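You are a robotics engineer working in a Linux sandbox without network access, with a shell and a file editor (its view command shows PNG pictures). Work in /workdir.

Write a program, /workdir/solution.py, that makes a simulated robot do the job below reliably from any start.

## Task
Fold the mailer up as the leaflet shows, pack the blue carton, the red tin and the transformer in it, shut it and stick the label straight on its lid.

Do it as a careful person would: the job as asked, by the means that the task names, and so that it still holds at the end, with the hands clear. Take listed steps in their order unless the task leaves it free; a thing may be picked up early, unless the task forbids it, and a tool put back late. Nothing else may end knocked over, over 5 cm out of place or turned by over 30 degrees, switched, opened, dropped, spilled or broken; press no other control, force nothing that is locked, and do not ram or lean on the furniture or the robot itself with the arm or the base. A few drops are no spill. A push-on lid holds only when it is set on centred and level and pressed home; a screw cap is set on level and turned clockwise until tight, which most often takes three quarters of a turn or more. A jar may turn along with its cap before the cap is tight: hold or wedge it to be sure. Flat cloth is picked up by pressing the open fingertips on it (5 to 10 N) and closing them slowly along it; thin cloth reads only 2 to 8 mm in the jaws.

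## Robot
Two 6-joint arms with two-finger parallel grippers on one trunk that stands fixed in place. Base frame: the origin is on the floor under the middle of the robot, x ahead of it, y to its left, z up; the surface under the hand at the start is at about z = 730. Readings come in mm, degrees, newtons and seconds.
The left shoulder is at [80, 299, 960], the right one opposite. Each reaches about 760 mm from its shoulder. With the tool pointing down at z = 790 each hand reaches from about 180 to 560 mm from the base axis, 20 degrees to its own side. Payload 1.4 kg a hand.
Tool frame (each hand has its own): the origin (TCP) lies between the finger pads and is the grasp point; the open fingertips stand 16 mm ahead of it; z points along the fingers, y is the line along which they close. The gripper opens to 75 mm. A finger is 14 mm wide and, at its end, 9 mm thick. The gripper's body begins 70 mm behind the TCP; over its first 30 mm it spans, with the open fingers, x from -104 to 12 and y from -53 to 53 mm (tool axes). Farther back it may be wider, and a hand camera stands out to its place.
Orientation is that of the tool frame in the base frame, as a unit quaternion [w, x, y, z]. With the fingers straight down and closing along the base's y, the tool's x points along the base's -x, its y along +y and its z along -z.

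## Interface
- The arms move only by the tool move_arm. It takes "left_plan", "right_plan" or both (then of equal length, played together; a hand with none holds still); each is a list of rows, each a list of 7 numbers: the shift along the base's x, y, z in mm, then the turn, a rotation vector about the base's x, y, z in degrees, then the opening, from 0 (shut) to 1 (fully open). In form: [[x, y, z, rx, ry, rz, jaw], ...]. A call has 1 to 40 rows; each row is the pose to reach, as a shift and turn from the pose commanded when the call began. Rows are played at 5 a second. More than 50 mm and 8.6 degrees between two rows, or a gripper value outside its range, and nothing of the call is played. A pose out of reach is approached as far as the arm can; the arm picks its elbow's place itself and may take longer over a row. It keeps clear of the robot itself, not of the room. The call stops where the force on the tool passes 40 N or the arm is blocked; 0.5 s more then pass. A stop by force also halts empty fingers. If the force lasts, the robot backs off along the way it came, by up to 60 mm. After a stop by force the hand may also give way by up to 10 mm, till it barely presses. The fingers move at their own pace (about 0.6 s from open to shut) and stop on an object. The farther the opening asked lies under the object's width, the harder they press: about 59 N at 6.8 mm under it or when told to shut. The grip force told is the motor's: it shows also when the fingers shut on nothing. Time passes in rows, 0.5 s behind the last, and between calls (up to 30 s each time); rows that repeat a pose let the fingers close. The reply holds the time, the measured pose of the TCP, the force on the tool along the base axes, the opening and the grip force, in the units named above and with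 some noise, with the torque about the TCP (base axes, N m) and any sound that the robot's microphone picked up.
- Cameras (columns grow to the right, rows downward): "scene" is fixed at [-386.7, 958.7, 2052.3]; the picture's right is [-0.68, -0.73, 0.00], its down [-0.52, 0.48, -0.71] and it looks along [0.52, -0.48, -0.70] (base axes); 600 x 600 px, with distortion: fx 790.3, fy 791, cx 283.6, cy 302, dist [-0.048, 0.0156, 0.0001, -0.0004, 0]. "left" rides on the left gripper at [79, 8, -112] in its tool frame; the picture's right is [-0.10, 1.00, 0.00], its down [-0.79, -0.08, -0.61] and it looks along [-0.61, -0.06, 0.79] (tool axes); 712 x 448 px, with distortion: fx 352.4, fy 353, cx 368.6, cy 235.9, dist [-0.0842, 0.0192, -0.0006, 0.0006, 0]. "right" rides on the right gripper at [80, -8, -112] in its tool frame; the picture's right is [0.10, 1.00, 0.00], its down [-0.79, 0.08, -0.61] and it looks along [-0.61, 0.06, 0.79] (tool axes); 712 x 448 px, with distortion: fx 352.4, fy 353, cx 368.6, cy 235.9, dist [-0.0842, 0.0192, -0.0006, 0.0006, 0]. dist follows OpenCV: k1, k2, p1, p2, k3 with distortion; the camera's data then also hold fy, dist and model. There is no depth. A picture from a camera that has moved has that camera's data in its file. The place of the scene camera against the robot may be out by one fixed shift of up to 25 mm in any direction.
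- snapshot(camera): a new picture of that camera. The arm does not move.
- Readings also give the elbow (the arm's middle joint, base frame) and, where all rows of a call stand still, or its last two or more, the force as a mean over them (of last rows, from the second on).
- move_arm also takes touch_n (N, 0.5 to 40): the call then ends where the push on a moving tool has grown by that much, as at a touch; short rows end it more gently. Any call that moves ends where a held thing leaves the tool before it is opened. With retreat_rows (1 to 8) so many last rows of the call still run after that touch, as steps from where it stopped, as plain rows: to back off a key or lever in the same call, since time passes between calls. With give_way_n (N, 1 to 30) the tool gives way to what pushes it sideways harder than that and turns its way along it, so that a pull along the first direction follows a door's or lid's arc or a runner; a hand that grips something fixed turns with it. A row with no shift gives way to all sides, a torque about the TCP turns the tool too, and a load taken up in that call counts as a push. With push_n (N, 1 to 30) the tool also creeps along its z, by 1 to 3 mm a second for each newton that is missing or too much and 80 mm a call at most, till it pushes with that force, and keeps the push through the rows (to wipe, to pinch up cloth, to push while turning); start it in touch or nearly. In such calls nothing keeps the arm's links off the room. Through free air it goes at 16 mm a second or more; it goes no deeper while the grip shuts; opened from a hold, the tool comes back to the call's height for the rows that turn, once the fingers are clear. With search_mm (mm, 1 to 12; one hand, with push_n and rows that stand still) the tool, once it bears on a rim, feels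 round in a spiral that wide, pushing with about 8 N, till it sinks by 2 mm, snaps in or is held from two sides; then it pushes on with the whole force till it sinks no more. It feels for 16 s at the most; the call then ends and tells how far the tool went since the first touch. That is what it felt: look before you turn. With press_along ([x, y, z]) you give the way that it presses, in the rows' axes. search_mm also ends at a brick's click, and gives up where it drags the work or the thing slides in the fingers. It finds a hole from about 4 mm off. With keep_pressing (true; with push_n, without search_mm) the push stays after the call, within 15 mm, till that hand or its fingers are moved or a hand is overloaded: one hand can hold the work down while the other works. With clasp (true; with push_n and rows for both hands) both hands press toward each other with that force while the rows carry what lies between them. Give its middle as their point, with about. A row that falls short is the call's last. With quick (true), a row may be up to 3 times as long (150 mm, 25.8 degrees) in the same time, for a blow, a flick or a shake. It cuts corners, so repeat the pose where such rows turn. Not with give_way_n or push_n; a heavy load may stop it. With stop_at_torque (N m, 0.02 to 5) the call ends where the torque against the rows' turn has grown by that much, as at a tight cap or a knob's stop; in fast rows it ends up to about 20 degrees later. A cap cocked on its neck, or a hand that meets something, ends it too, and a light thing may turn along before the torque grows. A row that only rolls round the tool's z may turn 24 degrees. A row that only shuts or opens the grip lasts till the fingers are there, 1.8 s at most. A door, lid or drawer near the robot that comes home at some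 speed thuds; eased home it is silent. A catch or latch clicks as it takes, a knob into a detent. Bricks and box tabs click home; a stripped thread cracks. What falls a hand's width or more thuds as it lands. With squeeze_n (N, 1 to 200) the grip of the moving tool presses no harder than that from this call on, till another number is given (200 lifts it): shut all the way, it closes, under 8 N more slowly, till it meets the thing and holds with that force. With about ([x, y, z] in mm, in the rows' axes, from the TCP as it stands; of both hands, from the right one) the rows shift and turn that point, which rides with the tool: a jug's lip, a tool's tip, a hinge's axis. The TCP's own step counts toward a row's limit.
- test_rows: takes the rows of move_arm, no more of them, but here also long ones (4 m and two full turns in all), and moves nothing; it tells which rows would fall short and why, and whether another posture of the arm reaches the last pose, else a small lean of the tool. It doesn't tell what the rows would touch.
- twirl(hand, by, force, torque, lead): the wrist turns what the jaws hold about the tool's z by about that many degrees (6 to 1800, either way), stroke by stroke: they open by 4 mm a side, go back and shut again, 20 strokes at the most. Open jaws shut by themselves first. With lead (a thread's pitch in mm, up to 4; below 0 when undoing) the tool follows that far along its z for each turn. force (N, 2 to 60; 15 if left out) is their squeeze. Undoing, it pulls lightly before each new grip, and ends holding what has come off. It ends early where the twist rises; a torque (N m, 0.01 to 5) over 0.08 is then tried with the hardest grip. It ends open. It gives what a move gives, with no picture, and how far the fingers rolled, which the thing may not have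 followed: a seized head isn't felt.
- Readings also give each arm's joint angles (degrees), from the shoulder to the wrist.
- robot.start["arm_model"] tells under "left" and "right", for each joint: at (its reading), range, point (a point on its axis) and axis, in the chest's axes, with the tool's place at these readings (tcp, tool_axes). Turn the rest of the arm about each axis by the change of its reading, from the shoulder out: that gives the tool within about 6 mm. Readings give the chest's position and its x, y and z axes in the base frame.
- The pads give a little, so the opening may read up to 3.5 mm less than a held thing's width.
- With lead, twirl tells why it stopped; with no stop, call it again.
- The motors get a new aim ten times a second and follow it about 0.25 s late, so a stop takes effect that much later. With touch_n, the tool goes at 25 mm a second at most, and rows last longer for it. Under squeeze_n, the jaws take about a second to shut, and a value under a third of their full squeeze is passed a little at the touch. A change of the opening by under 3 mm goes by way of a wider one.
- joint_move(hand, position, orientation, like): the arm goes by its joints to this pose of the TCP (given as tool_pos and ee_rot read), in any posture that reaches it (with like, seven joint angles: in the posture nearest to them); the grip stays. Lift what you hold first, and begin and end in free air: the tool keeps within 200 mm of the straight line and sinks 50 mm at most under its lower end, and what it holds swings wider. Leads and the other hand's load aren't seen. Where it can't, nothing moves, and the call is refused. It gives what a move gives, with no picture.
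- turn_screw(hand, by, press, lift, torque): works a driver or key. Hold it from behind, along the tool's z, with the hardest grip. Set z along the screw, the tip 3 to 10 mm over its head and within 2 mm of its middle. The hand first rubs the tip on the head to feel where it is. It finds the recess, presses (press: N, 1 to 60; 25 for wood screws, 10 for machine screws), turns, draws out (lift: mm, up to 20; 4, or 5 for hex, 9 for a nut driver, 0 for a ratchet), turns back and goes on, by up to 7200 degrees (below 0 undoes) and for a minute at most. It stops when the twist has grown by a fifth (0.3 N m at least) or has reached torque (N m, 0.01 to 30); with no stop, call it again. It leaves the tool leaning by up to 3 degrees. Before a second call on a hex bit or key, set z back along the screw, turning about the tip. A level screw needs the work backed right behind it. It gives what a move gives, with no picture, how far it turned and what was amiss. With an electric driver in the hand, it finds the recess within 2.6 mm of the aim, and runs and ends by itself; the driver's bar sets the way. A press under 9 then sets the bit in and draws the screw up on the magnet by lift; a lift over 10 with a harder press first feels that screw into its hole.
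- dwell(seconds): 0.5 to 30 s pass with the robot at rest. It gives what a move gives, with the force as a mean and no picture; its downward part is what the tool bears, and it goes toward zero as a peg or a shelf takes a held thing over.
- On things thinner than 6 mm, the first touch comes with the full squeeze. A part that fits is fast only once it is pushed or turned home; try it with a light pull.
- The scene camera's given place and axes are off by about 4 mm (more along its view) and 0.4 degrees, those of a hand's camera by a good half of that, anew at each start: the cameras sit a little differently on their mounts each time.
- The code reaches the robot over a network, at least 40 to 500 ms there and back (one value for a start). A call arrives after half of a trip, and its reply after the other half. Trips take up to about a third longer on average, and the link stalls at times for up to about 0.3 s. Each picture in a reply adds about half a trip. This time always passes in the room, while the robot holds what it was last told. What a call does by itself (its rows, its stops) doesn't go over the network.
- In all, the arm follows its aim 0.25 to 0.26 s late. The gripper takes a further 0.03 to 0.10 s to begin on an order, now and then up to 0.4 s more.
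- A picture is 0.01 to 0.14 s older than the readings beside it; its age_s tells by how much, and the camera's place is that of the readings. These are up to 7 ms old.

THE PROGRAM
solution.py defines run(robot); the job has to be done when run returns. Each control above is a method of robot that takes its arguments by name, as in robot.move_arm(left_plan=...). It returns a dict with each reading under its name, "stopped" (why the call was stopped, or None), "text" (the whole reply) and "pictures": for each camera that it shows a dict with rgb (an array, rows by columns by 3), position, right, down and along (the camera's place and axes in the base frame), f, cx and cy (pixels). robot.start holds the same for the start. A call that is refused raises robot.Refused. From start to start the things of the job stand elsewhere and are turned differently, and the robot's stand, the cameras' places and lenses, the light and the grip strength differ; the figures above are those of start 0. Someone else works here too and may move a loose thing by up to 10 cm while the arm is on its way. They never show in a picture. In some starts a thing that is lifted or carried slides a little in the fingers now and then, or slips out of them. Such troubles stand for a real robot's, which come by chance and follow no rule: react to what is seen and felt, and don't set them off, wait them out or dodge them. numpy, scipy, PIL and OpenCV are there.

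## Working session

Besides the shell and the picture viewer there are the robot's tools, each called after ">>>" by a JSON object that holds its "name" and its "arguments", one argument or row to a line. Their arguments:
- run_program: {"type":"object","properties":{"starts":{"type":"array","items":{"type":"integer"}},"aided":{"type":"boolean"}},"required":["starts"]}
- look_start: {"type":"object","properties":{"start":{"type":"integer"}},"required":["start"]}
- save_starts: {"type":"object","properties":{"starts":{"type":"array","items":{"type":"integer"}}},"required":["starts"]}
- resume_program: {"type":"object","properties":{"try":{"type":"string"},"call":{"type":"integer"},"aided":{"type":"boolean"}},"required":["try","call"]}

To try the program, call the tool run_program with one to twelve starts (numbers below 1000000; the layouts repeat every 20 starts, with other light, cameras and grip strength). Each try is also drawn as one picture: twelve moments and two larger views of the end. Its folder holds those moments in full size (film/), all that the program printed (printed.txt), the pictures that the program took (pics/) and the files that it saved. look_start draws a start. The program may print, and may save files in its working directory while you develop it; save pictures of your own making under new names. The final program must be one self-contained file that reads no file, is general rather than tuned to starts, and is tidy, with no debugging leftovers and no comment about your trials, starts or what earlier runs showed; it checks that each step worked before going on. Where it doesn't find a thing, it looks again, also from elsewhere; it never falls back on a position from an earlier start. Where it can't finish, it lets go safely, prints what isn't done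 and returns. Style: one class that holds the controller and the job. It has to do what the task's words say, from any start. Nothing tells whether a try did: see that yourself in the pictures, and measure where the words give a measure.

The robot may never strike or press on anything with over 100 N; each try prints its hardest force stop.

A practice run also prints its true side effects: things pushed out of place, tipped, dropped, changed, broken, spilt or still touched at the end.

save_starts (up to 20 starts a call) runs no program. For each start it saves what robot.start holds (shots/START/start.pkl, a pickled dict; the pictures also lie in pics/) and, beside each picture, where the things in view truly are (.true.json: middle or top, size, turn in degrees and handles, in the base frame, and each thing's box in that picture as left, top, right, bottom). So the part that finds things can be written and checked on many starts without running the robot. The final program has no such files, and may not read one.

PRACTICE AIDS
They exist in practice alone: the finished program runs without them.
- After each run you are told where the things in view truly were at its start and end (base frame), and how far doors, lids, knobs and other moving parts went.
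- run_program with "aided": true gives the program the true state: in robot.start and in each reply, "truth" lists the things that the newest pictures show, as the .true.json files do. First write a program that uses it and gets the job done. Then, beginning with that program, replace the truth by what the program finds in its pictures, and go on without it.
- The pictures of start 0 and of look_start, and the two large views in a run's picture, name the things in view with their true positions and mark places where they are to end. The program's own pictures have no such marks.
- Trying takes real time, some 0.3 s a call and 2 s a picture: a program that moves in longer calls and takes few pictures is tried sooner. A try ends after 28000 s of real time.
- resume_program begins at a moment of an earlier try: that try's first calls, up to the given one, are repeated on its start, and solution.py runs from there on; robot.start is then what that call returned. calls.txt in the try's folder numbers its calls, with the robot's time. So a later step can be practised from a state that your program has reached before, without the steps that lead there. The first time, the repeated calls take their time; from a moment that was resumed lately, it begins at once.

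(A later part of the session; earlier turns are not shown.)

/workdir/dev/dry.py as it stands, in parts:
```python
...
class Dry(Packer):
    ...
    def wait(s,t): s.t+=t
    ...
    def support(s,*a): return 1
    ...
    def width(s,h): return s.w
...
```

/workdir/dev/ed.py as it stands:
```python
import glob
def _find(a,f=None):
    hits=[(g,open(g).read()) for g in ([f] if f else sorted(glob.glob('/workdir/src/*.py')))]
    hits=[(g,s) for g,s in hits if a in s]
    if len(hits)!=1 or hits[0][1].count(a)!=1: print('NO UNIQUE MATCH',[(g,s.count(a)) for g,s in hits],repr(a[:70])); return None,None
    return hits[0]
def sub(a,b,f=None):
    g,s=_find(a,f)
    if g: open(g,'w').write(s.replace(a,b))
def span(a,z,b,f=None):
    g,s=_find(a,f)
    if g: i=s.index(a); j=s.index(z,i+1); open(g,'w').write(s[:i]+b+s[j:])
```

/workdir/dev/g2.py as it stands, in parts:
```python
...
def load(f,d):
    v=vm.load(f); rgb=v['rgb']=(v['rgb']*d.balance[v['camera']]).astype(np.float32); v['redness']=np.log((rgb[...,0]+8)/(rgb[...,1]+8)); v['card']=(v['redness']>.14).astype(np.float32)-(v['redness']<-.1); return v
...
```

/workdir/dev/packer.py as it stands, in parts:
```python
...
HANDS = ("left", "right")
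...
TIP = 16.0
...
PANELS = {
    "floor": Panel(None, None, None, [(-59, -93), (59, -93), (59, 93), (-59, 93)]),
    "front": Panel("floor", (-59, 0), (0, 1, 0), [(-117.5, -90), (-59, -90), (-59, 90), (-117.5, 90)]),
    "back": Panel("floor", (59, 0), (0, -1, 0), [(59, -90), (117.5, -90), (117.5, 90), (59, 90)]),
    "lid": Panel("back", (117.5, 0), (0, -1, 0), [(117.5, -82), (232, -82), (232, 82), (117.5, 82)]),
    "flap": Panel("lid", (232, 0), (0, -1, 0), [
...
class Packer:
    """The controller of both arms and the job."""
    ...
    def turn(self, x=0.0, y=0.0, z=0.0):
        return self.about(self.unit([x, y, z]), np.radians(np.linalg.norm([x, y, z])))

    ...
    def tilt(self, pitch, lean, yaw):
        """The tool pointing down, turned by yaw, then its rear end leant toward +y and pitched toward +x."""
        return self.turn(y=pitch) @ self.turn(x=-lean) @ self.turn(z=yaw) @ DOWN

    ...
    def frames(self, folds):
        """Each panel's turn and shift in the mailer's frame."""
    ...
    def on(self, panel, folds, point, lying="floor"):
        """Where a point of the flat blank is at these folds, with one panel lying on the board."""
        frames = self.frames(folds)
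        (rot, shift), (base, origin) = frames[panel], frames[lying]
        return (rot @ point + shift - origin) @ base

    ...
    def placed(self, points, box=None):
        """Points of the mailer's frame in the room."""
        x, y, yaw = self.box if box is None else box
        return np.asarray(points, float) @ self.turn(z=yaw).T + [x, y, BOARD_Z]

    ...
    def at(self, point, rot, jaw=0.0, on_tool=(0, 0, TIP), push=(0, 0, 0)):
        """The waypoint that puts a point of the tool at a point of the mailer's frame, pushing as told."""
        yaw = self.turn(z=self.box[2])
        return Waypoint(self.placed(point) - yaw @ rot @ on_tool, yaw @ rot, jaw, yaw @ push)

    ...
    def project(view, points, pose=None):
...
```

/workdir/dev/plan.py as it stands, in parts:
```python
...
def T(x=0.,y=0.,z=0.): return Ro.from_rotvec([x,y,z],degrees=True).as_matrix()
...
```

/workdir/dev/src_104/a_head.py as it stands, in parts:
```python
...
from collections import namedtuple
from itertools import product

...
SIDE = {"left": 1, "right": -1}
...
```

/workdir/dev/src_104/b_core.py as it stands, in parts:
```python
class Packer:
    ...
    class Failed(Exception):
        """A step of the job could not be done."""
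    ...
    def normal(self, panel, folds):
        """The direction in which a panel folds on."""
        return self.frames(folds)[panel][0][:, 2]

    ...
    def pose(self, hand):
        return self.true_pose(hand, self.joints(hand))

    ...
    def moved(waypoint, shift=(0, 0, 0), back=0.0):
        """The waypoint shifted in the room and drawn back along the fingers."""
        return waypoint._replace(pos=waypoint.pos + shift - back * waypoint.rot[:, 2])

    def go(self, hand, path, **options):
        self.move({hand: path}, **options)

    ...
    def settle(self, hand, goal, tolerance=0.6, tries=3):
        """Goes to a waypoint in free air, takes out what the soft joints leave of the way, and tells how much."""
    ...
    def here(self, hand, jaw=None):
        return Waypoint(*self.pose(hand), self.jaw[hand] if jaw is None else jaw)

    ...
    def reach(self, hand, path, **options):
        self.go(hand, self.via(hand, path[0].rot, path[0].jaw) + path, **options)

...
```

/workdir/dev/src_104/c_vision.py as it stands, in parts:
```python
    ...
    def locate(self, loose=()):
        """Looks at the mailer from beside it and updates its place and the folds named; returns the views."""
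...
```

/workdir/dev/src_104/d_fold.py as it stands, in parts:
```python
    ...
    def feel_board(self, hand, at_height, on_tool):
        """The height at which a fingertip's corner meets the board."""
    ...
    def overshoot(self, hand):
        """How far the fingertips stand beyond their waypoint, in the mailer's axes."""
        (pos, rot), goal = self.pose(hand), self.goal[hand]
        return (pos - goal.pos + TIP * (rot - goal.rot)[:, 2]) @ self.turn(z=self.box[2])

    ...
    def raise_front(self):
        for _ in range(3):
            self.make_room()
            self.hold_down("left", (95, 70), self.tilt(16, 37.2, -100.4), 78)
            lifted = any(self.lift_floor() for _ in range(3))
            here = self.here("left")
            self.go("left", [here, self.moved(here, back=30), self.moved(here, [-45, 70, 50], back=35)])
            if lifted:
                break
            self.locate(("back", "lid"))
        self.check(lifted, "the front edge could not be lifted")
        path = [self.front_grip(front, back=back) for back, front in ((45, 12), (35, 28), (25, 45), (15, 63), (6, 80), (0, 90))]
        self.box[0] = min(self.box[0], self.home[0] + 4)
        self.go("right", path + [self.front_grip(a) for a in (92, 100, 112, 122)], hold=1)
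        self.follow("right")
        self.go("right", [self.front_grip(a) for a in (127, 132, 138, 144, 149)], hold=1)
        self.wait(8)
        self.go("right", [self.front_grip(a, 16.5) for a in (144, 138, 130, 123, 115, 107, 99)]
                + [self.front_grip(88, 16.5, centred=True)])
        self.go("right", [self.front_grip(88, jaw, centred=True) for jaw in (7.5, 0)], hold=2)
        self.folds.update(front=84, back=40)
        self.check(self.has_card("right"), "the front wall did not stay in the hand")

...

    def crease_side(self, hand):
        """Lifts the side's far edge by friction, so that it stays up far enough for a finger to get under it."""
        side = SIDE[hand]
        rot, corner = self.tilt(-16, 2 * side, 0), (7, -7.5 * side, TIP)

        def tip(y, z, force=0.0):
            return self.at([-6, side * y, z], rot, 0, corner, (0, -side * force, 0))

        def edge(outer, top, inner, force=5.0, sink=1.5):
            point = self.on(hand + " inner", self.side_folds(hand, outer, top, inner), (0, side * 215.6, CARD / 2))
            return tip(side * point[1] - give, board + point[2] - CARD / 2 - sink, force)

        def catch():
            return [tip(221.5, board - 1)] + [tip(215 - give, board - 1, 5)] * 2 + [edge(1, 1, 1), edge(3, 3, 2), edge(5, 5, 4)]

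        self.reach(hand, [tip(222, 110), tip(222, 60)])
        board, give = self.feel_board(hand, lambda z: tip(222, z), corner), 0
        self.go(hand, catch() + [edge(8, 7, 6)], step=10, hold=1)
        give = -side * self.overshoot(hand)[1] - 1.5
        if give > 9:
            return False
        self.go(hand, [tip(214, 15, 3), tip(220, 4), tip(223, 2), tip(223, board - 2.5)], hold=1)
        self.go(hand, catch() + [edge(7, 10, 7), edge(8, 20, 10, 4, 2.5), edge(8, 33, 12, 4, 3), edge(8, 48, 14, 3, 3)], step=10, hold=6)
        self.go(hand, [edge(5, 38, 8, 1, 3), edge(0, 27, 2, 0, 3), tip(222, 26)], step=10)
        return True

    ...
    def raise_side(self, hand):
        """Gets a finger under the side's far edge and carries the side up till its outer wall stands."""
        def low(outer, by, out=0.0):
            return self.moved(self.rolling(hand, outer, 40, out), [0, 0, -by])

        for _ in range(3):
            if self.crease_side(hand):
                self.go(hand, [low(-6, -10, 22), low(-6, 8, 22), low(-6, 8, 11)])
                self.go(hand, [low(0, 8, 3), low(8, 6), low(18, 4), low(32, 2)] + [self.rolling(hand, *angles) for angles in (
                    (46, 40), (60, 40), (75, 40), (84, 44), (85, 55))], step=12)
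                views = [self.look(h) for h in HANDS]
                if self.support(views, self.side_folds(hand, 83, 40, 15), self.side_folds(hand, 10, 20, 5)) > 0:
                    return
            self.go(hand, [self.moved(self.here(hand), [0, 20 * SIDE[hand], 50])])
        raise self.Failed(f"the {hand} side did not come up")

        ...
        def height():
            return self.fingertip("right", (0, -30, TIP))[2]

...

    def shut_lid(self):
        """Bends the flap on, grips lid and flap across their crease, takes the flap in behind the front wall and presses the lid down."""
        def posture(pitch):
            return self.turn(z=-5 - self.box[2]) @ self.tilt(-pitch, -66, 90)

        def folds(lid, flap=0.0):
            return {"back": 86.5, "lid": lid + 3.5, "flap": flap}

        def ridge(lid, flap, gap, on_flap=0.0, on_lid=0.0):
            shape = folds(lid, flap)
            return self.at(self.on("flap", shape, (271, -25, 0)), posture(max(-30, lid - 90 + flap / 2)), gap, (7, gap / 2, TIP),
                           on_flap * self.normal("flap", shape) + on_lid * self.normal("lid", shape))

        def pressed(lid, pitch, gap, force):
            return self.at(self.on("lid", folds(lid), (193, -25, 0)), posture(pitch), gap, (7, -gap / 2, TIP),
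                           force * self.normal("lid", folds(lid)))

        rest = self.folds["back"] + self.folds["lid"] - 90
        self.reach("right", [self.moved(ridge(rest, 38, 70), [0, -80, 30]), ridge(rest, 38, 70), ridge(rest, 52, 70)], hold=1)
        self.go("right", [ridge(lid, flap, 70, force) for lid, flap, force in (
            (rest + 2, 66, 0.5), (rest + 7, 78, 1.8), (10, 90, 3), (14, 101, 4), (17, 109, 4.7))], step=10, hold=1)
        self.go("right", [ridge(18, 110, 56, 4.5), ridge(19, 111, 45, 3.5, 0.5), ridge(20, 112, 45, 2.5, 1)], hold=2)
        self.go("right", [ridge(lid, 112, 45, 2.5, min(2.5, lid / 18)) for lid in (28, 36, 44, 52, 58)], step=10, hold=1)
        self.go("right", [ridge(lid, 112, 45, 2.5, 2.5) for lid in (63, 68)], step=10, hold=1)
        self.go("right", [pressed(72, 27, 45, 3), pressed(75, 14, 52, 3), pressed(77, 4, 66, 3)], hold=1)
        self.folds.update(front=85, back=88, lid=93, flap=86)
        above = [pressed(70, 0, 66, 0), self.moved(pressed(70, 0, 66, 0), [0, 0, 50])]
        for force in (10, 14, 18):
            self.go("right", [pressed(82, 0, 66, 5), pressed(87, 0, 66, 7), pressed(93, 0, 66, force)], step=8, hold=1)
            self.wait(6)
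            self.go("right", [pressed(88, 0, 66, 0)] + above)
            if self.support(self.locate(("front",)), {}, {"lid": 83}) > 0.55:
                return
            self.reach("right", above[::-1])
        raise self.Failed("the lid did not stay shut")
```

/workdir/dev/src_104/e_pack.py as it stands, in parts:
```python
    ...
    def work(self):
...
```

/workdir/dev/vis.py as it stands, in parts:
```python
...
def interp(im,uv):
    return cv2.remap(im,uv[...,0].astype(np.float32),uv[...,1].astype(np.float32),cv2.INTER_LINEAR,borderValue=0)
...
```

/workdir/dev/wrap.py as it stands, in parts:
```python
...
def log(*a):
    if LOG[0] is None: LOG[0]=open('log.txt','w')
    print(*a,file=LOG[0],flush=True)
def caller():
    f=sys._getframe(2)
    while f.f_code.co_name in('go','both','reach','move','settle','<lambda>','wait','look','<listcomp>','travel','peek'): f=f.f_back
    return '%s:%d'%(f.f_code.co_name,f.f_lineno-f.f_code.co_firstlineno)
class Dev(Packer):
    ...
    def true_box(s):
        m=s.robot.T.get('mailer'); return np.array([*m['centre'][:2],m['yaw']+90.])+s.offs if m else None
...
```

View /workdir/pics/m.png

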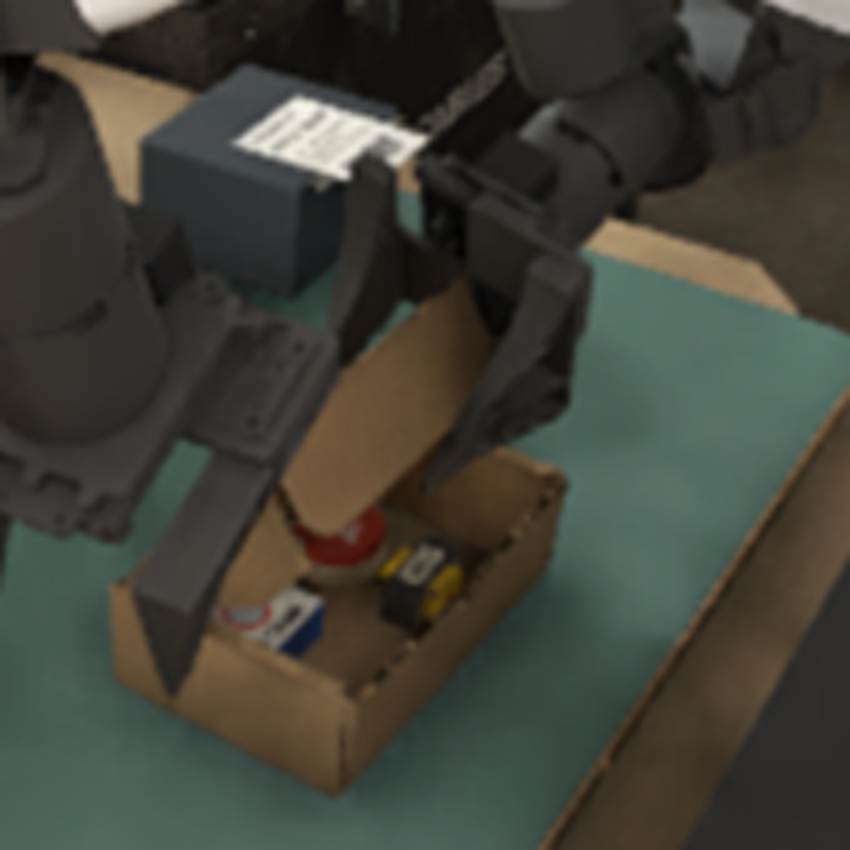

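```bash
cd /workdir; sed -n 1,60p src/c_vision.py; grep -n "located\|calibrated" runs/104_start20/log.txt | tail -12; cat runs/104_start20/pics/477_scene.json | head -c 700
```

```text
    # ---- cameras

    @staticmethod
    def white_balance(rgb):
        """The gains that give the green mat its usual colour."""
        ratios = np.log((rgb[:200] + 8.0) / (rgb[:200, :, 1:2] + 8.0)).reshape(-1, 3)
        mat = np.median(ratios[ratios[:, 0] < np.percentile(ratios[:, 0], 6) + 0.08], 0)
        return np.exp(np.clip([-0.21, 0, -0.11] - mat, -0.12, 0.12))

    def look(self, camera):
        """A view taken once the picture stands still, since the hand may come to rest later than its readings."""
        details = []
        for _ in range(6):
            picture = self.robot.snapshot(camera=camera)["pictures"][camera]
            green = np.log(picture["rgb"][:200, :, 1] + 8.0)
            details.append((cv2.GaussianBlur(green, (0, 0), 1.5) - cv2.GaussianBlur(green, (0, 0), 5)).ravel())
            if len(details) > 1 and np.corrcoef(details[-2:])[0, 1] > 0.9:
                break
            self.wait(0.5)
        return self.view(camera, picture)

    def view(self, camera, picture):
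        """A picture with its lens, its corrected pose and its colour measures."""
        rgb = (picture["rgb"] * self.balance[camera]).astype(np.float32)
        axes = np.array([picture["right"], picture["down"], picture["along"]]).T
        view = dict(
            camera=camera, rgb=rgb, dist=np.array(picture["dist"], float),
            focal=np.array([picture["f"], picture.get("fy", picture["f"])]),
            centre=np.array([picture["cx"], picture["cy"]]),
            pos=np.array(picture["position"], float), rot=Rotation.from_matrix(axes).as_matrix(),
            redness=np.log((rgb[..., 0] + 8) / (rgb[..., 1] + 8)),
            warmth=rgb[..., 0] - 0.5 * (rgb[..., 1] + rgb[..., 2]))
        view["card"] = (view["redness"] > 0.14).astype(np.float32) - (view["redness"] < -0.1)
        if camera in HANDS:
            view["q"] = self.joints(camera)
            pos, rot = self.chain(camera, view["q"])[:2]
            view["mount"] = rot.T @ (view["pos"] - pos), rot.T @ view["rot"]
            view["pos"], view["rot"] = self.camera_pose(view)
        return view

    def camera_pose(self, view, error=None):
        error = self.error[view["camera"]] if error is None else error
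        pos, rot = self.true_pose(view["camera"], view["q"], error)
        offset, axes = view["mount"]
        return pos + rot @ (offset + error[12:15]), rot @ self.turn(*error[15:18]) @ axes

    @staticmethod
    def project(view, points, pose=None):
        pos, rot = pose or (view["pos"], view["rot"])
        c = (np.asarray(points, float) - pos) @ rot
        x, y = (np.clip(c[..., i] / np.maximum(c[..., 2], 1e-3), -9, 9) for i in (0, 1))
        k1, k2, p1, p2, k3 = view["dist"]
        r2 = np.minimum(x * x + y * y, 3.0)
        gain = 1 + r2 * (k1 + r2 * (k2 + r2 * k3))
        u = x * gain + 2 * p1 * x * y + p2 * (r2 + 2 * x * x)
        v = y * gain + p1 * (r2 + 2 * y * y) + 2 * p2 * x * y
        return np.stack([u, v], -1) * view["focal"] + view["centre"]

    @staticmethod
    def sample(image, pixels):
39:  located [371.3 177.8   2.4] err [-0.9 -1.8  0.2] n 352 front 84 back 69 lid 1
55:  located [386.1 177.8   0.2] err [-1.1 -1.8 -0. ] n 351 front 85 back 62 lid 3
98:  located [385.9 182.3  -1.8] err [-0.3 -3.2 -0. ] n 357 front 84 back 88 lid -1
143:  located [391.7 172.6  -0.4] err [-1.5 -2.  -0.6] n 402 front 86 back 85 lid 0
186:  located [392.  172.3  -0.5] err [-1.2 -2.3 -0.7] n 391 lid -0
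207:  located [392.8 169.1  -0.1] err [-1.5 -1.5 -0.3] n 367 lid -0
241:  located [393.4 168.5   0.1] err [-0.8 -2.  -0.1] n 351 lid -0
257:  located [395. 177.   2.] err [-0.3  1.5 -0.2] n 283 lid 0 flap 0
271:  located [398.3 173.1   3.1] err [-0.9 -3.5 -0.2] n 291 lid -1
287:  located [356.8 180.1  -5.9] err [ 0.6 -1.4 -0.1] n 316 front 84
297:  located [348.9 218.  -11.4] err [-3.3 -0.5 -0.7] n 350 front 88
307:  located [315.8 249.    1. ] err [-1.4 -2.6 -0.3] n 262 front 86
{"position": [60.0, 787.4, 1374.8], "right": [-0.8413, -0.5405, 0.0], "down": [-0.3308, 0.5149, -0.7908], "along": [0.4274, -0.6654, -0.612], "f": 586.2, "cx": 283.6, "cy": 302.0, "fy": 586.8, "dist": [-0.048, 0.0156, 0.0001, -0.0004, 0], "model": "radial", "age_s": 0.054}
```

```bash
cd /workdir; cat dev/dry.py | head -70; ls dev/*.py | tr '\n' ' '; python3 -c "import mujoco" 
```

```text
"""dry run: a perfect robot with real calibration errors, checks reach and clearances of all rows"""
import sys,pickle,json,glob,os; sys.path.insert(0,'/workdir/dev')
from packer import *
import packer
np.set_printoptions(precision=1,suppress=True,linewidth=170)
class Fake:
    Refused=KeyError
    def __init__(s,n): s.start=pickle.load(open(f'/workdir/shots/{n}/start.pkl','rb'))
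CAL={int(f.split('start')[1].split('/')[0]):f for f in sorted(glob.glob('/workdir/runs/*/step1.pkl')) if np.any(pickle.load(open(f,'rb'))['offs'])}
class Dry(Packer):
    def __init__(s,n,cal=None):
        super().__init__(Fake(n)); s.T={}; s.offs=np.zeros(3)
        for f in glob.glob(f'/workdir/shots/{n}/pics/*.true.json'):
            for t in json.load(open(f))['things']: s.T[t['name']]=t
        if cal is not None: D=pickle.load(open(CAL[cal],'rb')); s.error=D['error']; s.offs=D['offs']
        m=s.T['mailer']; s.box=np.array([*m['centre'][:2],m['yaw']+90.])+s.offs; s.home=s.box.copy(); s.state=dict(s.state); s.rows=[]; s.t=0; s.w=45; s.packed={}; s.notes=[]; s.edge=np.ceil((m['centre'][1]+374)/50)*50
        s.q={h:Packer.joints(s,h) for h in HANDS}
    def joints(s,h): return s.q[h]
    def calibrate(s): s.both(lambda h:[s.parked(h)]); s.rows=[]
    def check(s,*a): pass
    def wait(s,t): s.t+=t
    def look(s,c): return None
    def support(s,*a): return 1
    def fit_mailer(s,v,b,l): return s.box,s.folds,999
    def follow(s,h): pass
    def overshoot(s,h): return np.zeros(3)
    def resync(s): pass
    def bend_flap(s): super().bend_flap(); s.folds['flap']=68; return True
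    def look(s,c): return {}
    def has_card(s,h): return True
    def hold_down(s,h,*a,**k): s.state[h+'_wrist_force']=[0,0,22]; super().hold_down(h,*a,**k)
    def feel_board(s,h,f,o): s.go(h,[f(0)]); return 0
    def width(s,h): return s.w
    def braced(s,h,q,push): return q
    def true_joints(s,h,pos,rot,q):
        q,m=super().true_joints(h,pos,rot,q); s.miss=max(getattr(s,'miss',0),m); return q,m
    def move(s,*a,**k): s.miss=0; super().move(*a,**k)
    def tp(s,name):
        if name in s.packed: return s.packed[name]
        t=s.T[name]; return np.r_[np.array(t['centre'])+[*s.offs[:2],0],t['yaw'],0,t['tilt']]
    def spot(s,v,c,z,near,reach): return np.r_[s.tp({'b':'blue carton','r':'red tin','y':'transformer','w':'label'}[c[0]])[:2],z]
    def fit_good(s,name,*a,**k): return s.goods[name] if getattr(s,'stowing',0) else s.tp(name)
    def grasps(s,name): s.G=super().grasps(name); return s.G
    def best(s,ch,f,enough=4.):
        ch=list(ch); r,c=Packer.best(ch,f,enough); who=sys._getframe(1).f_code.co_name; i=[x is c for x in ch].index(True)
        if who=='pick': s.w=c[2]; s.note='h%d p%d%s r%.0f #%d'%((np.degrees(np.arctan2(c[0][1,0],c[0][0,0]))+s.goods[sys._getframe(1).f_locals['name']][3]+180)%360-180,c[1],' roll'*(c[4]>1),r,i)
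        elif r<enough or who=='travel' and i>4: s.notes.append('%s<%s#%d r%.0f'%(who,sys._getframe(2).f_code.co_name,i,r))
        return r,c
    def stow(s,name,*a): s.notes.append(name[:3]+' '+s.note); s.stowing=1; r=super().stow(name,*a); s.stowing=0; s.packed[name]=s.goods[name]; return r
    def see_bench(s,v): s.bench=s.edge-s.home[1]+s.offs[1]
    def label_on_lid(s,v): return True
    def fit_thing(s,v,parts,pose,*a,**k): return (np.r_[s.tp('label')[:3],s.T['label']['yaw']+90,0,0] if pose[5]==0 else pose),1
    def play(s,rows,**o):
        f=sys._getframe(2)
        while f.f_code.co_name in('go','both','reach','move','settle','<lambda>'): f=f.f_back
        tag='%s:%d'%(f.f_code.co_name,f.f_lineno-f.f_code.co_firstlineno)
        rows=s.spaced(rows); s.t+=.2*len(rows)+.7
        for r in rows:
            for h,w in r.items(): s.command[h]=w[:2]; s.jaw[h]=w.jaw; s.q[h]=s.solve(h,w.pos,w.rot,s.q[h])[0]
            s.rows.append((tag,list(r),{h:(*s.command[h],s.jaw[h]) for h in HANDS},s.box.copy(),dict(s.folds),s.miss,{h:s.q[h] for h in HANDS},{h:s.true_pose(h,s.q[h]) for h in HANDS}))
import plan
def spheres(d,h,which):
    M=d.home[:2]; o=np.array([*M,741.]); k=2 if which=='nom' else 7
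    pos=np.array([r[k][h][0] for r in d.rows])-o; R=np.array([r[k][h][1] for r in d.rows]); jw=np.array([r[2][h][2] for r in d.rows])
    A,L,_,_=plan.arm(h,M,pos,R,0); B=plan.arm(h,M,pos,R,1)[0]
    return A+(B-A)*jw[:,None,None]/75,L
LIM=dict(joint=2.5,shelf=10,feeder=3,bench=3,leaflet=5,arm=8,miss=-3,board=3)
def audit(d,lim=LIM,self_by='nom'):
    M=d.home[:2]; S={}; out={}; rows=d.rows
    for h in HANDS:
dev/base.py dev/cal2.py dev/core.py dev/devkit.py dev/devkit_last.py dev/devkit_old.py dev/dry.py dev/e1.py dev/e10.py dev/e11.py dev/e12.py dev/e13.py dev/e14.py dev/e15.py dev/e16.py dev/e17.py dev/e18.py dev/e19.py dev/e2.py dev/e20.py dev/e21.py dev/e22.py dev/e23.py dev/e24.py dev/e25.py dev/e26.py dev/e3.py dev/e4.py dev/e5.py dev/e6.py dev/e7.py dev/e8.py dev/e9.py dev/ed.py dev/g1.py dev/g2.py dev/g3.py dev/g4.py dev/g5.py dev/geo.py dev/kin.py dev/l1.py dev/mont.py dev/off.py dev/offl.py dev/p1.py dev/p10.py dev/p11.py dev/p12.py dev/p13.py dev/p14.py dev/p15.py dev/p16.py dev/p17.py dev/p18.py dev/p2.py dev/p3.py dev/p4.py dev/p5.py dev/p6.py dev/p7.py dev/p8.py dev/p9.py dev/packer.py dev/plan.py dev/tri.py dev/truthy.py dev/vis.py dev/vm.py dev/wrap.py dev/x_1.py dev/x_all.py dev/x_cal.py dev/x_data.py dev/x_fold.py dev/x_multi.py dev/x_res.py 
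```

```bash
cd /workdir; cat > dev/o1.py <<'E'
import sys,pickle,json; sys.path.insert(0,'/workdir/dev')
from packer import *
np.set_printoptions(precision=1,suppress=True,linewidth=170)
D=pickle.load(open('runs/104_start20/step9.pkl','rb'))
s=Packer.__new__(Packer); s.__dict__.update(D); print(s.box,s.offs)
J=json.load(open('runs/104_start20/pics/477_scene.json'))
view=dict(pos=np.array(J['position']),rot=np.array([J['right'],J['down'],J['along']]).T,dist=J['dist'],focal=np.array([J['f'],J['fy']]),centre=np.array([J['cx'],J['cy']]))
im=cv2.imread('runs/104_start20/film/10_815s.png')[110:280,270:440]; im=cv2.resize(im,None,fx=5,fy=5,interpolation=cv2.INTER_CUBIC)
def px(p): return ((s.project(view,p)*400/600+[120-270,-110]+.5)*5+SH).astype(np.int32)
SH=np.array([float(sys.argv[1]),float(sys.argv[2])])
def posture(pitch): return s.turn(z=-5 - s.box[2]) @ s.tilt(-pitch, -66, 90)
w=s.at(s.on("lid",{"back":86.5,"lid":96.5},(193,-25,0)),posture(0),66,(7,-33,TIP))
pos=w.pos-s.turn(z=s.box[2])@[-28,-4,-19]-[*s.offs[:2],0]
box=(373.5,183.5,-4)
f=dict(front=85,back=91.3,lid=31.6,flap=117); f.update({'left wing':91,'right wing':88})
for h in HANDS: f.update({h+' outer':89.5,h+' top':88,h+' inner':92})
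for n,(r,t) in s.frames(f).items():
    if 'ear' in n: continue
    P=s.placed(np.c_[PANELS[n].outline,np.zeros(len(PANELS[n].outline))]@r.T+t,box)
    cv2.polylines(im,[px(P)],True,(0,255,255) if n in('lid','flap') else (255,255,0) if 'wing' in n else (0,160,0),1)
for sd in(1,-1):
    P=np.array([(7,33*sd,16),(-6,33*sd,16),(-55,33*sd,-38),(-98,33*sd,-55),(7,33*sd,-63)])@w.rot.T+pos
    cv2.polylines(im,[px(P)],True,(0,0,255),1); print((P-[*box[:2],741])@s.turn(z=box[2]))
cv2.imwrite('pics/m.png',im)
E
python3 dev/o1.py 0 0; python3 -c "import mujoco; print(mujoco.__version__)" 2>&1 | tail -1
```

```text
[398.3 173.1   3.1] [8.2 3.6 0.2]
[[ -30.9  -30.6   76. ]
 [ -30.8  -25.3   87.9]
 [ -31.3  -54.7  154.6]
 [ -31.3  -52.8  200.8]
 [ -32.2 -102.8  108.2]]
[[  35.1  -31.8   76. ]
 [  35.2  -26.5   87.9]
 [  34.7  -55.9  154.6]
 [  34.7  -53.9  200.8]
 [  33.8 -103.9  108.2]]
3.10.0
```

View /workdir/pics/m.png

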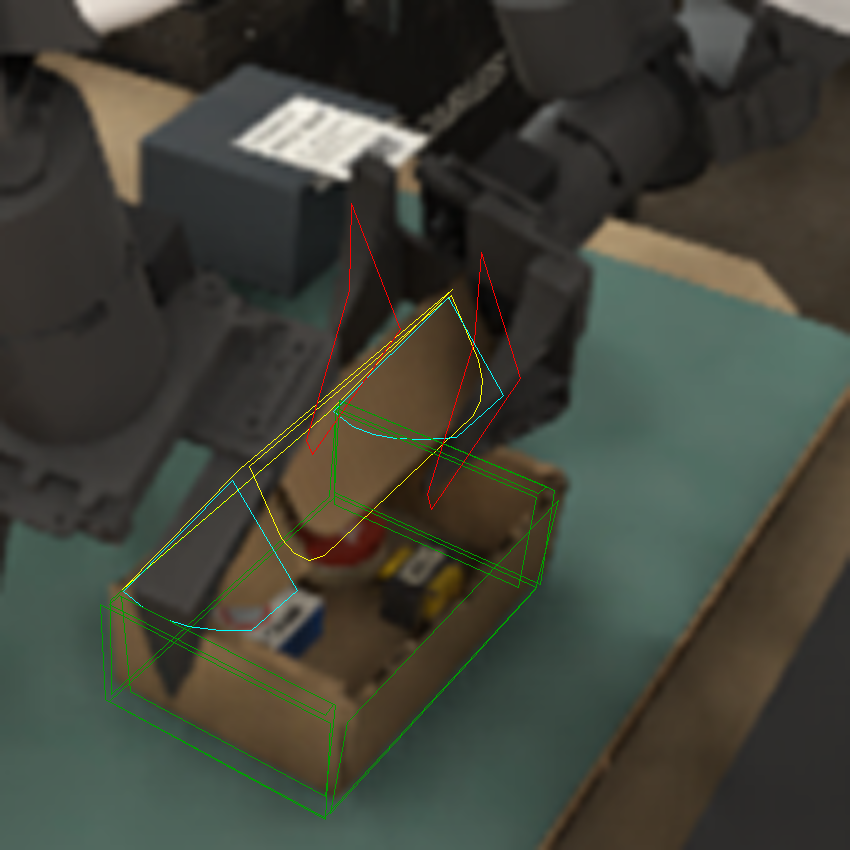

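```bash
cd /workdir; cat dev/res.sh dev/x_res.py dev/x_multi.py; sed -n '/def gaze/,/def fit_thing/p' src/c_vision.py | head -130
```

```text
#!/bin/bash
# res.sh RUN K [LAST]: build a resume program
cd /workdir; printf "def main(robot):\n    d=Dev(robot,'/workdir/runs/$1/step$2.pkl'); d.k>1 and d.locate(); d.work(${3:-99})\n" > dev/x_res.py; dev/mk.sh dev/x_res.py
python3 -c "import pickle; print('call',pickle.load(open('runs/$1/step$2.pkl','rb'))['ncalls'])"
def main(robot):
    d=Dev(robot,'/workdir/runs/102_start21/step7.pkl'); d.k>1 and d.locate(); d.work(10)
import glob
def main(robot):
    for f in sorted(glob.glob('/workdir/runs/1*/step*.pkl'))[::-1]:
        D=pickle.load(open(f,'rb'))
        if np.abs(D['command']['left'][0]-robot.start['left_tool_pos']).max()<25 and abs(D.get('clock',0)-robot.start['clock'])<.6: break
    else: raise RuntimeError('no state')
    log(f); d=Dev(robot,f); d.k>1 and d.locate(); d.work(LAST)
    def gaze(self, target, rot, distance):
        """The waypoint from which a hand's camera sees the target just beyond the fingertips."""
        return Waypoint(target - rot @ (np.array([79, 0, -112]) + distance * np.array([-0.42, 0, 0.91])), rot, WIDE)

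    def peek(self, hand, target, distances, but=None):
        """A view of a target, from a place where the hand has room and nothing stands in between."""
        boxes, side = self.obstacles(but), SIDE[hand]

        def room_of(waypoint):
            ray = waypoint.pos + waypoint.rot @ [79, 0, -112] - target
            sight = np.c_[target + np.outer(np.linspace(50 / np.linalg.norm(ray), 1, 12), ray), np.full(12, 22)]
            room = self.room(hand, waypoint, boxes, 36)
            return min(room if room > 3 else room - 100, self.gap(sight, boxes))

        goals = (self.gaze(target, self.turn(z=side * yaw) @ self.tilt(pitch, 0, 0), distance)
                 for pitch, distance, yaw in product((-8, -25, -42), distances, (0, -30, 30, -60, 60, -90)))
        self.travel(hand, self.best(goals, room_of, enough=8)[1], hold=1)
        return self.look(hand)

    # ---- seeing the mailer

    def outline_marks(self):
        """Points along each panel's outline on the flat blank: panel, place, and the directions along and out."""
        marks = []
        for index, panel in enumerate(PANELS.values()):
            outline = np.c_[panel.outline, np.zeros(len(panel.outline))]
            for a, b in zip(outline, np.roll(outline, -1, 0)):
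                along, count = self.unit(b - a), int(np.linalg.norm(b - a) / 5)
                out = np.cross(along, [0, 0, 1])
                out *= np.sign(out @ (a - outline.mean(0)))
                marks += [(index, a + (k + 0.5) / count * (b - a), along, out) for k in range(count)]
        return [np.array(column) for column in zip(*marks)]

    def folded(self, panels, points, box, folds):
        """Where points of the flat blank, each on the panel of its index, are in the room."""
        rots, shifts = map(np.array, zip(*self.frames(folds).values()))
        return self.placed(np.einsum("nij,...nj->...ni", rots[panels], points) + shifts[panels], box)

    def silhouette(self, view, box, folds, pose=None):
        shapes = []
        for (rot, shift), panel in zip(self.frames(folds).values(), PANELS.values()):
            corners = np.array([(*p, z) for z in (0, CARD) for p in panel.outline])
            corners = np.vstack([corners, (corners + np.roll(corners, 1, 0)) / 2])
            shapes.append(self.project(view, self.placed(corners @ rot.T + shift, box), pose))
        return self.hull_mask(view, shapes)

    def edges(self, view, box, folds, reach, pose=None):
        """Where card meets mat near the model's silhouette: panels, blank points, pixels and their normals."""
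        panels, points, along, out = self.marks
        pixels, ahead, outside, upper = self.project(view, self.folded(
            panels, np.array([points, points + along, points + out, points + [0, 0, CARD]]), box, folds), pose)
        across = self.unit(ahead - pixels)[:, ::-1] * [1, -1]
        across *= np.sign(np.sum(across * (outside - pixels), 1))[:, None]
        top = np.sum(across * (upper - pixels), 1) > 0
        pixels, points = np.where(top[:, None], upper, pixels), points + np.outer(top, [0, 0, CARD])
        covered = self.sample(self.silhouette(view, box, folds, pose), pixels + np.multiply.outer([2.5, 8], across))
        keep = ~covered.any(0) & np.all((pixels > 8) & (pixels < np.subtract(view["card"].shape[::-1], 8)), axis=1)
        keep[0] = True
        panels, points, pixels, across = panels[keep], points[keep], pixels[keep], across[keep]
        steps = np.arange(-reach - 6, reach + 6.01, 0.5)
        grid = pixels[:, None] + steps[None, :, None] * across[:, None]
        red, warm = (sum(self.sample(view[key], grid + k * across[:, None, ::-1] * [1, -1]) for k in (-1, 0, 1)) / 3
                     for key in ("redness", "warmth"))
        i = np.arange(12, len(steps) - 12)
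        drop = warm[:, i - 2] - warm[:, i + 2]
        score = drop * ((red[:, i - 6] > 0.12) & (np.minimum(red[:, i + 8], red[:, i + 12]) < -0.08))
        rows, peak = np.arange(len(points)), np.clip(score.argmax(1), 1, len(i) - 2)
        before, best, after = (drop[rows, peak + k] for k in (-1, 0, 1))
        shift = steps[i][peak] + np.clip((before - after) / np.minimum(before - 2 * best + after, -1e-6), -2, 2) / 4
        good = score[rows, peak] > 5
        return panels[good], points[good], (pixels + shift[:, None] * across)[good], across[good]

    def misfit(self, view, edges, box, folds, pose=None):
        panels, points, found, across = edges
        return np.sum((self.project(view, self.folded(panels, points, box, folds), pose) - found) * across, 1)

    def fit_mailer(self, views, box, loose):
        """The mailer's place and its loose folds that fit the views best, and the number of edge points that agree."""
        start = np.r_[box, [self.folds[name] for name in loose]]
        spread = np.r_[30, 30, 15, np.full(len(loose), 4.0)]
        x, agree = start, 0

        def folds_at(x):
            return {**self.folds, **dict(zip(loose, x[3:]))}

        for reach in (30, 20, 12, 7, 4):
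            edges = [self.edges(view, x[:3], folds_at(x), reach) for view in views]
            fit = least_squares(lambda x: np.concatenate(
                [self.misfit(v, e, x[:3], folds_at(x)) for v, e in zip(views, edges)] + [(x - start) / spread]),
                x, loss="cauchy", f_scale=max(1.0, reach / 5), max_nfev=12)
            x, agree = fit.x, np.sum(np.abs(fit.fun[:-len(x)]) < 1.8)
        return x[:3], folds_at(x), agree

    def likeness(self, view, box, folds):
        """How well the view shows card just inside the model's silhouette and mat just outside."""
        mask, kernel = self.silhouette(view, box, folds), np.ones((17, 17), np.uint8)
        return np.sum(view["card"] * (2.0 * mask - cv2.erode(mask, kernel) - cv2.dilate(mask, kernel)))

    def lookout(self, hand):
        return self.at([-20, SIDE[hand] * 230, 170], self.tilt(0, SIDE[hand] * 22, SIDE[hand] * -90), WIDE)

    def locate(self, loose=()):
        """Looks at the mailer from beside it and updates its place and the folds named; returns the views."""
        for enough in (220, 220, 120):
            self.both(lambda h: self.via(h, self.lookout(h).rot, WIDE) + [self.lookout(h)], hold=1)
            self.resync()
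            views = [self.look(h) for h in HANDS]
            box, folds, agree = self.fit_mailer(views, self.box, loose)
            if agree >= enough:
                self.box, self.folds = box, folds
                return views
            around = [self.box + [x, y, 0] for x in range(-108, 109, 12) for y in range(-108, 109, 12)]
            self.box = max(around, key=lambda box: sum(self.likeness(v, box, self.folds) for v in views))
        raise self.Failed("the mailer is not seen in the shape that it should have")

    def support(self, views, folds, rather_than):
        """From -1 to 1, how far the views speak for some fold angles and against others."""
        votes = pixels = 0
        for view in views:
            one, other = (self.silhouette(view, self.box, {**self.folds, **f}).astype(int) for f in (folds, rather_than))
            votes += np.sum(view["card"] * (one - other))
            pixels += np.sum(np.abs(view["card"] * (one - other)))
        return votes / (pixels + 100)

    # ---- seeing the goods and the label

    @staticmethod
    def colour(view, name):
        """From -1 to 1, how much each pixel looks like a colour."""
        if name not in view:
```

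```bash
cd /workdir; sed -n '/== step 5/,$p' runs/104_start37/log.txt | grep -v "look l\|look r" | cut -c1-150 | tail -42
```

```text
== step 5 the left wall call 205 clock 419 real 721
#206 hold_down:8 r e(2,4,1) F(-2,-1,21) w0.2
#207 fold_ear:15 l e(2,2,-2) F(3,3,0) w49.9
#208 fold_ear:17 eBL=160 l e(-3,-4,-0) F(-2,2,1) w0.0
#209 fold_ear:21 tran(370,427,752 y118 t0) l e(-1,2,0) F(0,0,-1) w0.0
#210 secure_ear:5 l e(-1,0,-0) F(-2,-1,-0) w74.8
  support 0.75 against {'left back ear': 5}
#214 fold_ear:15 l e(1,0,0) F(-1,-1,1) w33.7
#215 fold_ear:17 eFL=165 eBL=92 l e(5,0,-1) F(1,1,1) w0.0
#216 fold_ear:21 eFL=94.7 l e(-0,1,1) F(0,0,-2) w0.0
#217 secure_ear:5 B=87.8 l e(-1,1,0) F(-1,-1,-1) w74.8
  support 0.75 against {'left front ear': 5}
#221 crease_side:15 l e(1,-0,-0) F(0,0,1) w0.2
#222 feel_board:2 l e(0,0,-2) F(-0,1,5) w0.2
#223 feel_board:4 l e(1,0,-6) F(-7,-1,28) w0.2
#224 crease_side:17 tran(369,427,752 y120 t0) l e(4,13,1) F(-0,-0,-2) w0.2
#225 raise_side:13 l e(0,1,0) F(1,-1,-1) w0.2
#226 crease_side:15 l e(-1,2,-2) F(-1,0,2) w0.2
#227 feel_board:2 l e(-1,2,-3) F(-0,-1,1) w0.2
#228 feel_board:4 l e(0,1,-6) F(-6,-2,25) w0.2
#229 crease_side:17 l e(3,13,1) F(-0,1,-1) w0.2
#230 raise_side:13 l e(-0,0,2) F(-1,-0,-1) w0.2
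#231 crease_side:15 l e(-1,1,-1) F(1,1,0) w0.2
#232 feel_board:2 l e(0,1,-1) F(-3,-2,10) w0.2
#233 feel_board:4 l e(1,1,-6) F(-6,-1,27) w0.2
#234 crease_side:17 l e(4,13,1) F(1,1,-2) w0.2
#235 raise_side:13 l e(-0,1,1) F(2,0,-1) w0.2
FAILED Failed('the left side did not come up') raise_side:1168 < fold_left_side:1241 < work:1743 < main:1754 < run:1747
real 884 s
```

```bash
cd /workdir
cat > dev/x_lid.py <<'E'
import glob
class Lid(Dev):
    bias=np.zeros(3)
    def move(s,paths,**o):
        c=caller()
        if not(c.startswith(('shut_lid','carry_lid','press_lid')) and list(paths)==['right']): return Dev.move(s,paths,**o)
        Packer.move(s,paths,**o); n=s.robot.n
        pic=s.robot.snapshot(camera='left')['pictures']['left']; T=s.robot.T
        f={k:T['mailer '+v]['now'] for k,v in dict(back='back wall',lid='lid',flap='tuck flap').items()}
        box=s.true_box(); p,R=s.pose('right'); w=s.width('right'); fr=s.frames(f); out=[]
        for name,sd in(('lid',-1),('flap',1)):
            q=(p+R@[7,sd*w/2,16]-s.placed([0,0,0],box))@s.turn(z=box[2]); q=(q-fr[name][1])@fr[name][0]; out+=[abs(q[0]-232),-q[2]]
        e=s.overshoot('right'); m=T['mailer']
        log('#%d %s th%.0f B%.0f f%.0f | lid d%.0f c%.1f flap r%.0f c%.1f | box'%(n,c,f['back']+f['lid']-90,f['back'],f['flap'],*out),box-s.box0,'t%g'%m['tilt'],'over',e.round(),'F',np.round(s.state['right_wrist_force']),'w%.1f'%w)
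def main(robot):
    for f in sorted(glob.glob('/workdir/runs/1*/step9.pkl'))[::-1]:
        D=pickle.load(open(f,'rb'))
        if np.abs(D['command']['left'][0]-robot.start['left_tool_pos']).max()<12 and np.abs(D['command']['right'][0]-robot.start['right_tool_pos']).max()<12 and abs(D.get('clock',0)-robot.start['clock'])<8: break
    else: raise RuntimeError('no state')
    log(f); d=Lid(robot,f); d.locate(('lid',)); d.box0=d.true_box(); d.box=d.box+BIAS; d.work(10)
BIAS=np.array([0,0,0.])
E
python3 - <<'E'
import sys; sys.path.insert(0,'/workdir/dev')
from ed import *
span('''    def shut_lid(self):''','''        raise self.Failed("the lid did not stay shut")''','''    def shut_lid(self):
        """Leans the lid by its flap till their ridge sits between the jaws, takes the flap in behind the front wall and presses the lid down."""
        def posture(pitch):
            return self.turn(z=-5 - self.box[2]) @ self.tilt(-pitch, -66, 90)

        def folds(lid, flap=0.0):
            back = np.interp(lid, [5, 35], [86.5, 91])
            return {"back": back, "lid": lid + 90 - back, "flap": flap}

        def ridge(lid, flap, gap, ahead=0.0, down=0.0):
            return self.at(self.on("flap", folds(lid, flap), (264, -25, 0)), posture(max(-30, lid - 90 + flap / 2)), gap,
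                           (7, gap / 2, TIP), (-ahead, 0, -down))

        def pressed(lid, pitch, gap, force):
            return self.at(self.on("lid", folds(lid), (200, -25, 0)), posture(pitch), gap, (7, -gap / 2, TIP),
                           force * self.normal("lid", folds(lid)))

        rest = self.folds["back"] + self.folds["lid"] - 90
        self.reach("right", [self.moved(ridge(rest, 38, 48), [0, -80, 30]), ridge(rest, 38, 48)])
        self.settle("right", ridge(rest, 52, 48))
        self.go("right", [ridge(lid, flap, 48, ahead, down) for lid, flap, ahead, down in (
            (rest + 1, 66, 0.3, 0.5), (rest + 6, 78, 1, 2.5), (11, 85, 1.2, 3.5), (16, 88, 1.2, 4))], step=10, hold=1)
        self.go("right", [ridge(lid, 88, 48, 1.2, 4) for lid in (23, 30)], step=10, hold=1)
        self.go("right", [ridge(lid, 88, 48, 1, 4) for lid in (37, 44)], step=10, hold=1)
        self.go("right", [ridge(lid, flap, gap, 0.5, 4) for lid, flap, gap in ((47, 96, 44.9), (50, 103, 41.8), (53, 110, 38.7))], hold=2)
        self.go("right", [ridge(lid, 110, 38.7, 0, 4) for lid in (58, 63)], step=10, hold=1)
        self.go("right", [ridge(lid, 110, 38.7, 0, 4) for lid in (68, 72)], step=10, hold=1)
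        self.go("right", [pressed(75, 30, 42, 3.5), pressed(77, 16, 50, 3.5), pressed(79, 4, 64, 3.5)], hold=1)
        self.folds.update(front=85, back=88, lid=93, flap=86)
        above = [pressed(70, 0, 64, 0), self.moved(pressed(70, 0, 64, 0), [0, 0, 50])]
        for force in (10,):
            self.go("right", [pressed(83, 0, 64, 5), pressed(87, 0, 64, 7), pressed(93, 0, 64, force)], step=8, hold=1)
            self.wait(6)
            self.go("right", [pressed(88, 0, 64, 0)] + above)
            if self.support(self.locate(("front",)), {}, {"lid": 83}) > 0.55:
                return
            self.reach("right", above[::-1])
''')
sub('''        for _ in range(3):
            if self.crease_side(hand):''','''        self.reach(hand, [self.at_edge(hand, y, z) for y, z in ((205, 110), (205, 50), (205, 7), (238, 7), (222, 7))], step=20)
        for _ in range(3):
            if self.crease_side(hand):''')
sub('''    def crease_side(self, hand):
        """Lifts the side's far edge by friction, so that it stays up far enough for a finger to get under it."""
        side = SIDE[hand]
        rot, corner = self.tilt(-16, 2 * side, 0), (7, -7.5 * side, TIP)

        def tip(y, z, force=0.0):
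            return self.at([-6, side * y, z], rot, 0, corner, (0, -side * force, 0))
''','''    def at_edge(self, hand, y, z, force=0.0):
        """The shut fingers beside a lying side, with their inner corner at this distance from the middle and this height."""
        side = SIDE[hand]
        return self.at([-6, side * y, z], self.tilt(-16, 2 * side, 0), 0, (7, -7.5 * side, TIP), (0, -side * force, 0))

    def crease_side(self, hand):
        """Lifts the side's far edge by friction, so that it stays up far enough for a finger to get under it."""
        side, tip = SIDE[hand], partial(self.at_edge, hand)
''')
sub('''        self.reach(hand, [tip(222, 110), tip(222, 60)])
        board, give = self.feel_board(hand, lambda z: tip(222, z), corner), 0''','''        board, give = self.feel_board(hand, partial(tip, 222), (7, -7.5 * side, TIP)), 0''')
sub('''"""Gets a finger under the side's far edge and carries the side up till its outer wall stands."""''','''"""Nudges aside what lies at the side's far edge, gets a finger under it and carries the side up till its outer wall stands."""''')
sub('''            self.go(hand, [self.moved(self.here(hand), [0, 20 * SIDE[hand], 50])])
''','''            self.go(hand, [self.moved(self.here(hand), [0, 20 * SIDE[hand], 50]), self.at_edge(hand, 222, 110), self.at_edge(hand, 222, 60)])
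''')
sub('from itertools import product','from functools import partial\nfrom itertools import product')
E
tail -5 src/d_fold.py; dev/mk.sh dev/x_lid.py; K=9:10 LIM="shelf=8,arm=3,board=3,joint=0" python3 dev/dry.py 0c20 13c33 15c35 2>&1 | tail; K=4:6 LIM="shelf=8,arm=3,board=3,joint=0,bench=3,feeder=3" python3 dev/dry.py 17c37 0c20 2>&1 | tail; dev/mk.sh dev/x_lid.py; python3 -c "
import pickle
for s in (20,35,33): print(pickle.load(open('runs/104_start%d/step9.pkl'%s,'rb'))['ncalls'])"
```

```text
            self.go("right", [pressed(88, 0, 64, 0)] + above)
            if self.support(self.locate(("front",)), {}, {"lid": 83}) > 0.55:
                return
            self.reach("right", above[::-1])
        raise self.Failed("the lid did not stay shut")
sim time 28
sim time 223
fold_ear:17 l arm cam/body 17c37:3
375
444
409
```

>>> {"name": "resume_program", "arguments": {
  "try": "104_start20",
  "call": 375,
  "aided": true
}}

```text
start 20: the program ran to its end; ended at 782 s after 3 calls; force stops 4, the hardest at 48 N; side effects: none; picture: runs/105_start20/film.png
truly, at the start (base frame, mm): mailer middle [377.0, 174.0, 742.0], turned -91.0 degrees; blue carton middle [608.0, 436.0, 752.0], turned -58.0 degrees; mailer inside top [381.0, 174.0, 744.0], turned -91.0 degrees; red tin middle [494.0, 436.0, 751.0], turned -180.0 degrees; transformer middle [636.0, 305.0, 752.0], turned -98.0 degrees; label middle [542.0, -103.0, 816.0], turned -91.0 degrees; mailer left front ear middle [292.0, 291.0, 742.0], turned to -0.0 degrees (shut 90.0, open 0.0); mailer right front ear middle [289.0, 59.0, 742.0], turned to -0.0 degrees (shut 90.0, open 0.0); mailer left wall top middle [379.0, 329.0, 742.0], turned to -0.0 degrees (shut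 90.0, open 0.0); mailer left inner wall middle [379.0, 361.0, 742.0], turned to -0.0 degrees (shut 90.0, open 0.0); mailer left outer wall middle [379.0, 296.0, 742.0], turned to 0.0 degrees (shut 90.0, open 0.0); mailer right inner wall middle [375.0, -13.0, 742.0], turned to -0.0 degrees (shut 90.0, open 0.0); mailer right wall top middle [375.0, 19.0, 742.0], turned to -0.0 degrees (shut 90.0, open 0.0); mailer right outer wall middle [376.0, 51.0, 742.0], turned to 0.0 degrees (shut 90.0, open 0.0); mailer front wall middle [290.0, 175.0, 742.0], turned to 0.0 degrees (shut 90.0, open 0.0); mailer left back ear middle [465.0, 289.0, 742.0], turned to 0.0 degrees (shut 90.0, open 0.0)
truly, at the end (base frame, mm): mailer middle [442.0, 375.0, 742.0], turned -129.0 degrees; blue carton middle [484.0, 399.0, 755.0], turned -160.0 degrees; mailer inside top [445.0, 373.0, 744.0], turned -129.0 degrees; red tin middle [448.0, 331.0, 754.0], turned 142.0 degrees; transformer middle [636.0, 305.0, 752.0], turned -98.0 degrees; label middle [542.0, -103.0, 816.0], turned -91.0 degrees; mailer right front ear middle [358.0, 328.0, 773.0], turned to 89.5 degrees (shut 90.0, open 0.0); mailer front wall middle [394.0, 414.0, 771.0], turned to 84.4 degrees (shut 90.0, open 0.0); mailer right wall top middle [385.0, 305.0, 801.0], turned to 88.2 degrees (shut 90.0, open 0.0); label feeder middle [580.0, -103.0, 778.0], turned -91.0 degrees; mailer right outer wall middle [383.0, 303.0, 772.0], turned to 89.5 degrees (shut 90.0, open 0.0); mailer right inner wall middle [388.0, 308.0, 772.0], turned to 91.1 degrees (shut 90.0, open 0.0); mailer right lid wing middle [435.0, 248.0, 858.0], turned to -0.6 degrees (shut 90.0, open 0.0); mailer right back ear middle [413.0, 283.0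, 773.0], turned to 89.5 degrees (shut 90.0, open 0.0); mailer lid middle [500.0, 328.0, 857.0], turned to -4.4 degrees (shut 90.0, open 0.0); packing board middle [447.0, 173.0, 735.0], turned -91.0 degrees
truly, parts that move: mailer left front ear turns from 90 (shut) to 0 (open) degrees: -0 at the start, -12.1 to 163.3 on the way, 89.5 at the end; mailer right front ear turns from 90 (shut) to 0 (open) degrees: -0 at the start, -12.1 to 155.8 on the way, 89.5 at the end; mailer left wall top turns from 90 (shut) to 0 (open) degrees: -0 at the start, -0 to 91.1 on the way, 89.3 at the end; mailer left inner wall turns from 90 (shut) to 0 (open) degrees: -0 at the start, -0 to 111.6 on the way, 90 at the end; mailer left outer wall turns from 90 (shut) to 0 (open) degrees: 0 at the start, -1.1 to 90.7 on the way, 89.5 at the end; mailer right inner wall turns from 90 (shut) to 0 (open) degrees: -0 at the start, -0 to 112 on the way, 91.1 at the end; mailer right wall top turns from 90 (shut) to 0 (open) degrees: -0 at the start, -0 to 96.3 on the way, 88.2 at the end; mailer right outer wall turns from 90 (shut) to 0 (open) degrees: 0 at the start, 0 to 90.5 on the way, 89.5 at the end
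```

```bash
cd /workdir; ls -t runs | head -2; grep -v "look l\|look r" runs/105*/log.txt | cut -c1-200
```

```text
105_start20
104_start35
FAILED RuntimeError('no state') main:1776 < run:1752
Traceback (most recent call last):
  File "solution.py", line 1752, in run
    try: main(robot)
         ~~~~^^^^^^^
  File "solution.py", line 1776, in main
    else: raise RuntimeError('no state')
          ^^^^^^^^^^^^^^^^^^^^^^^^^^^^^^
RuntimeError: no state

real 1090 s
```

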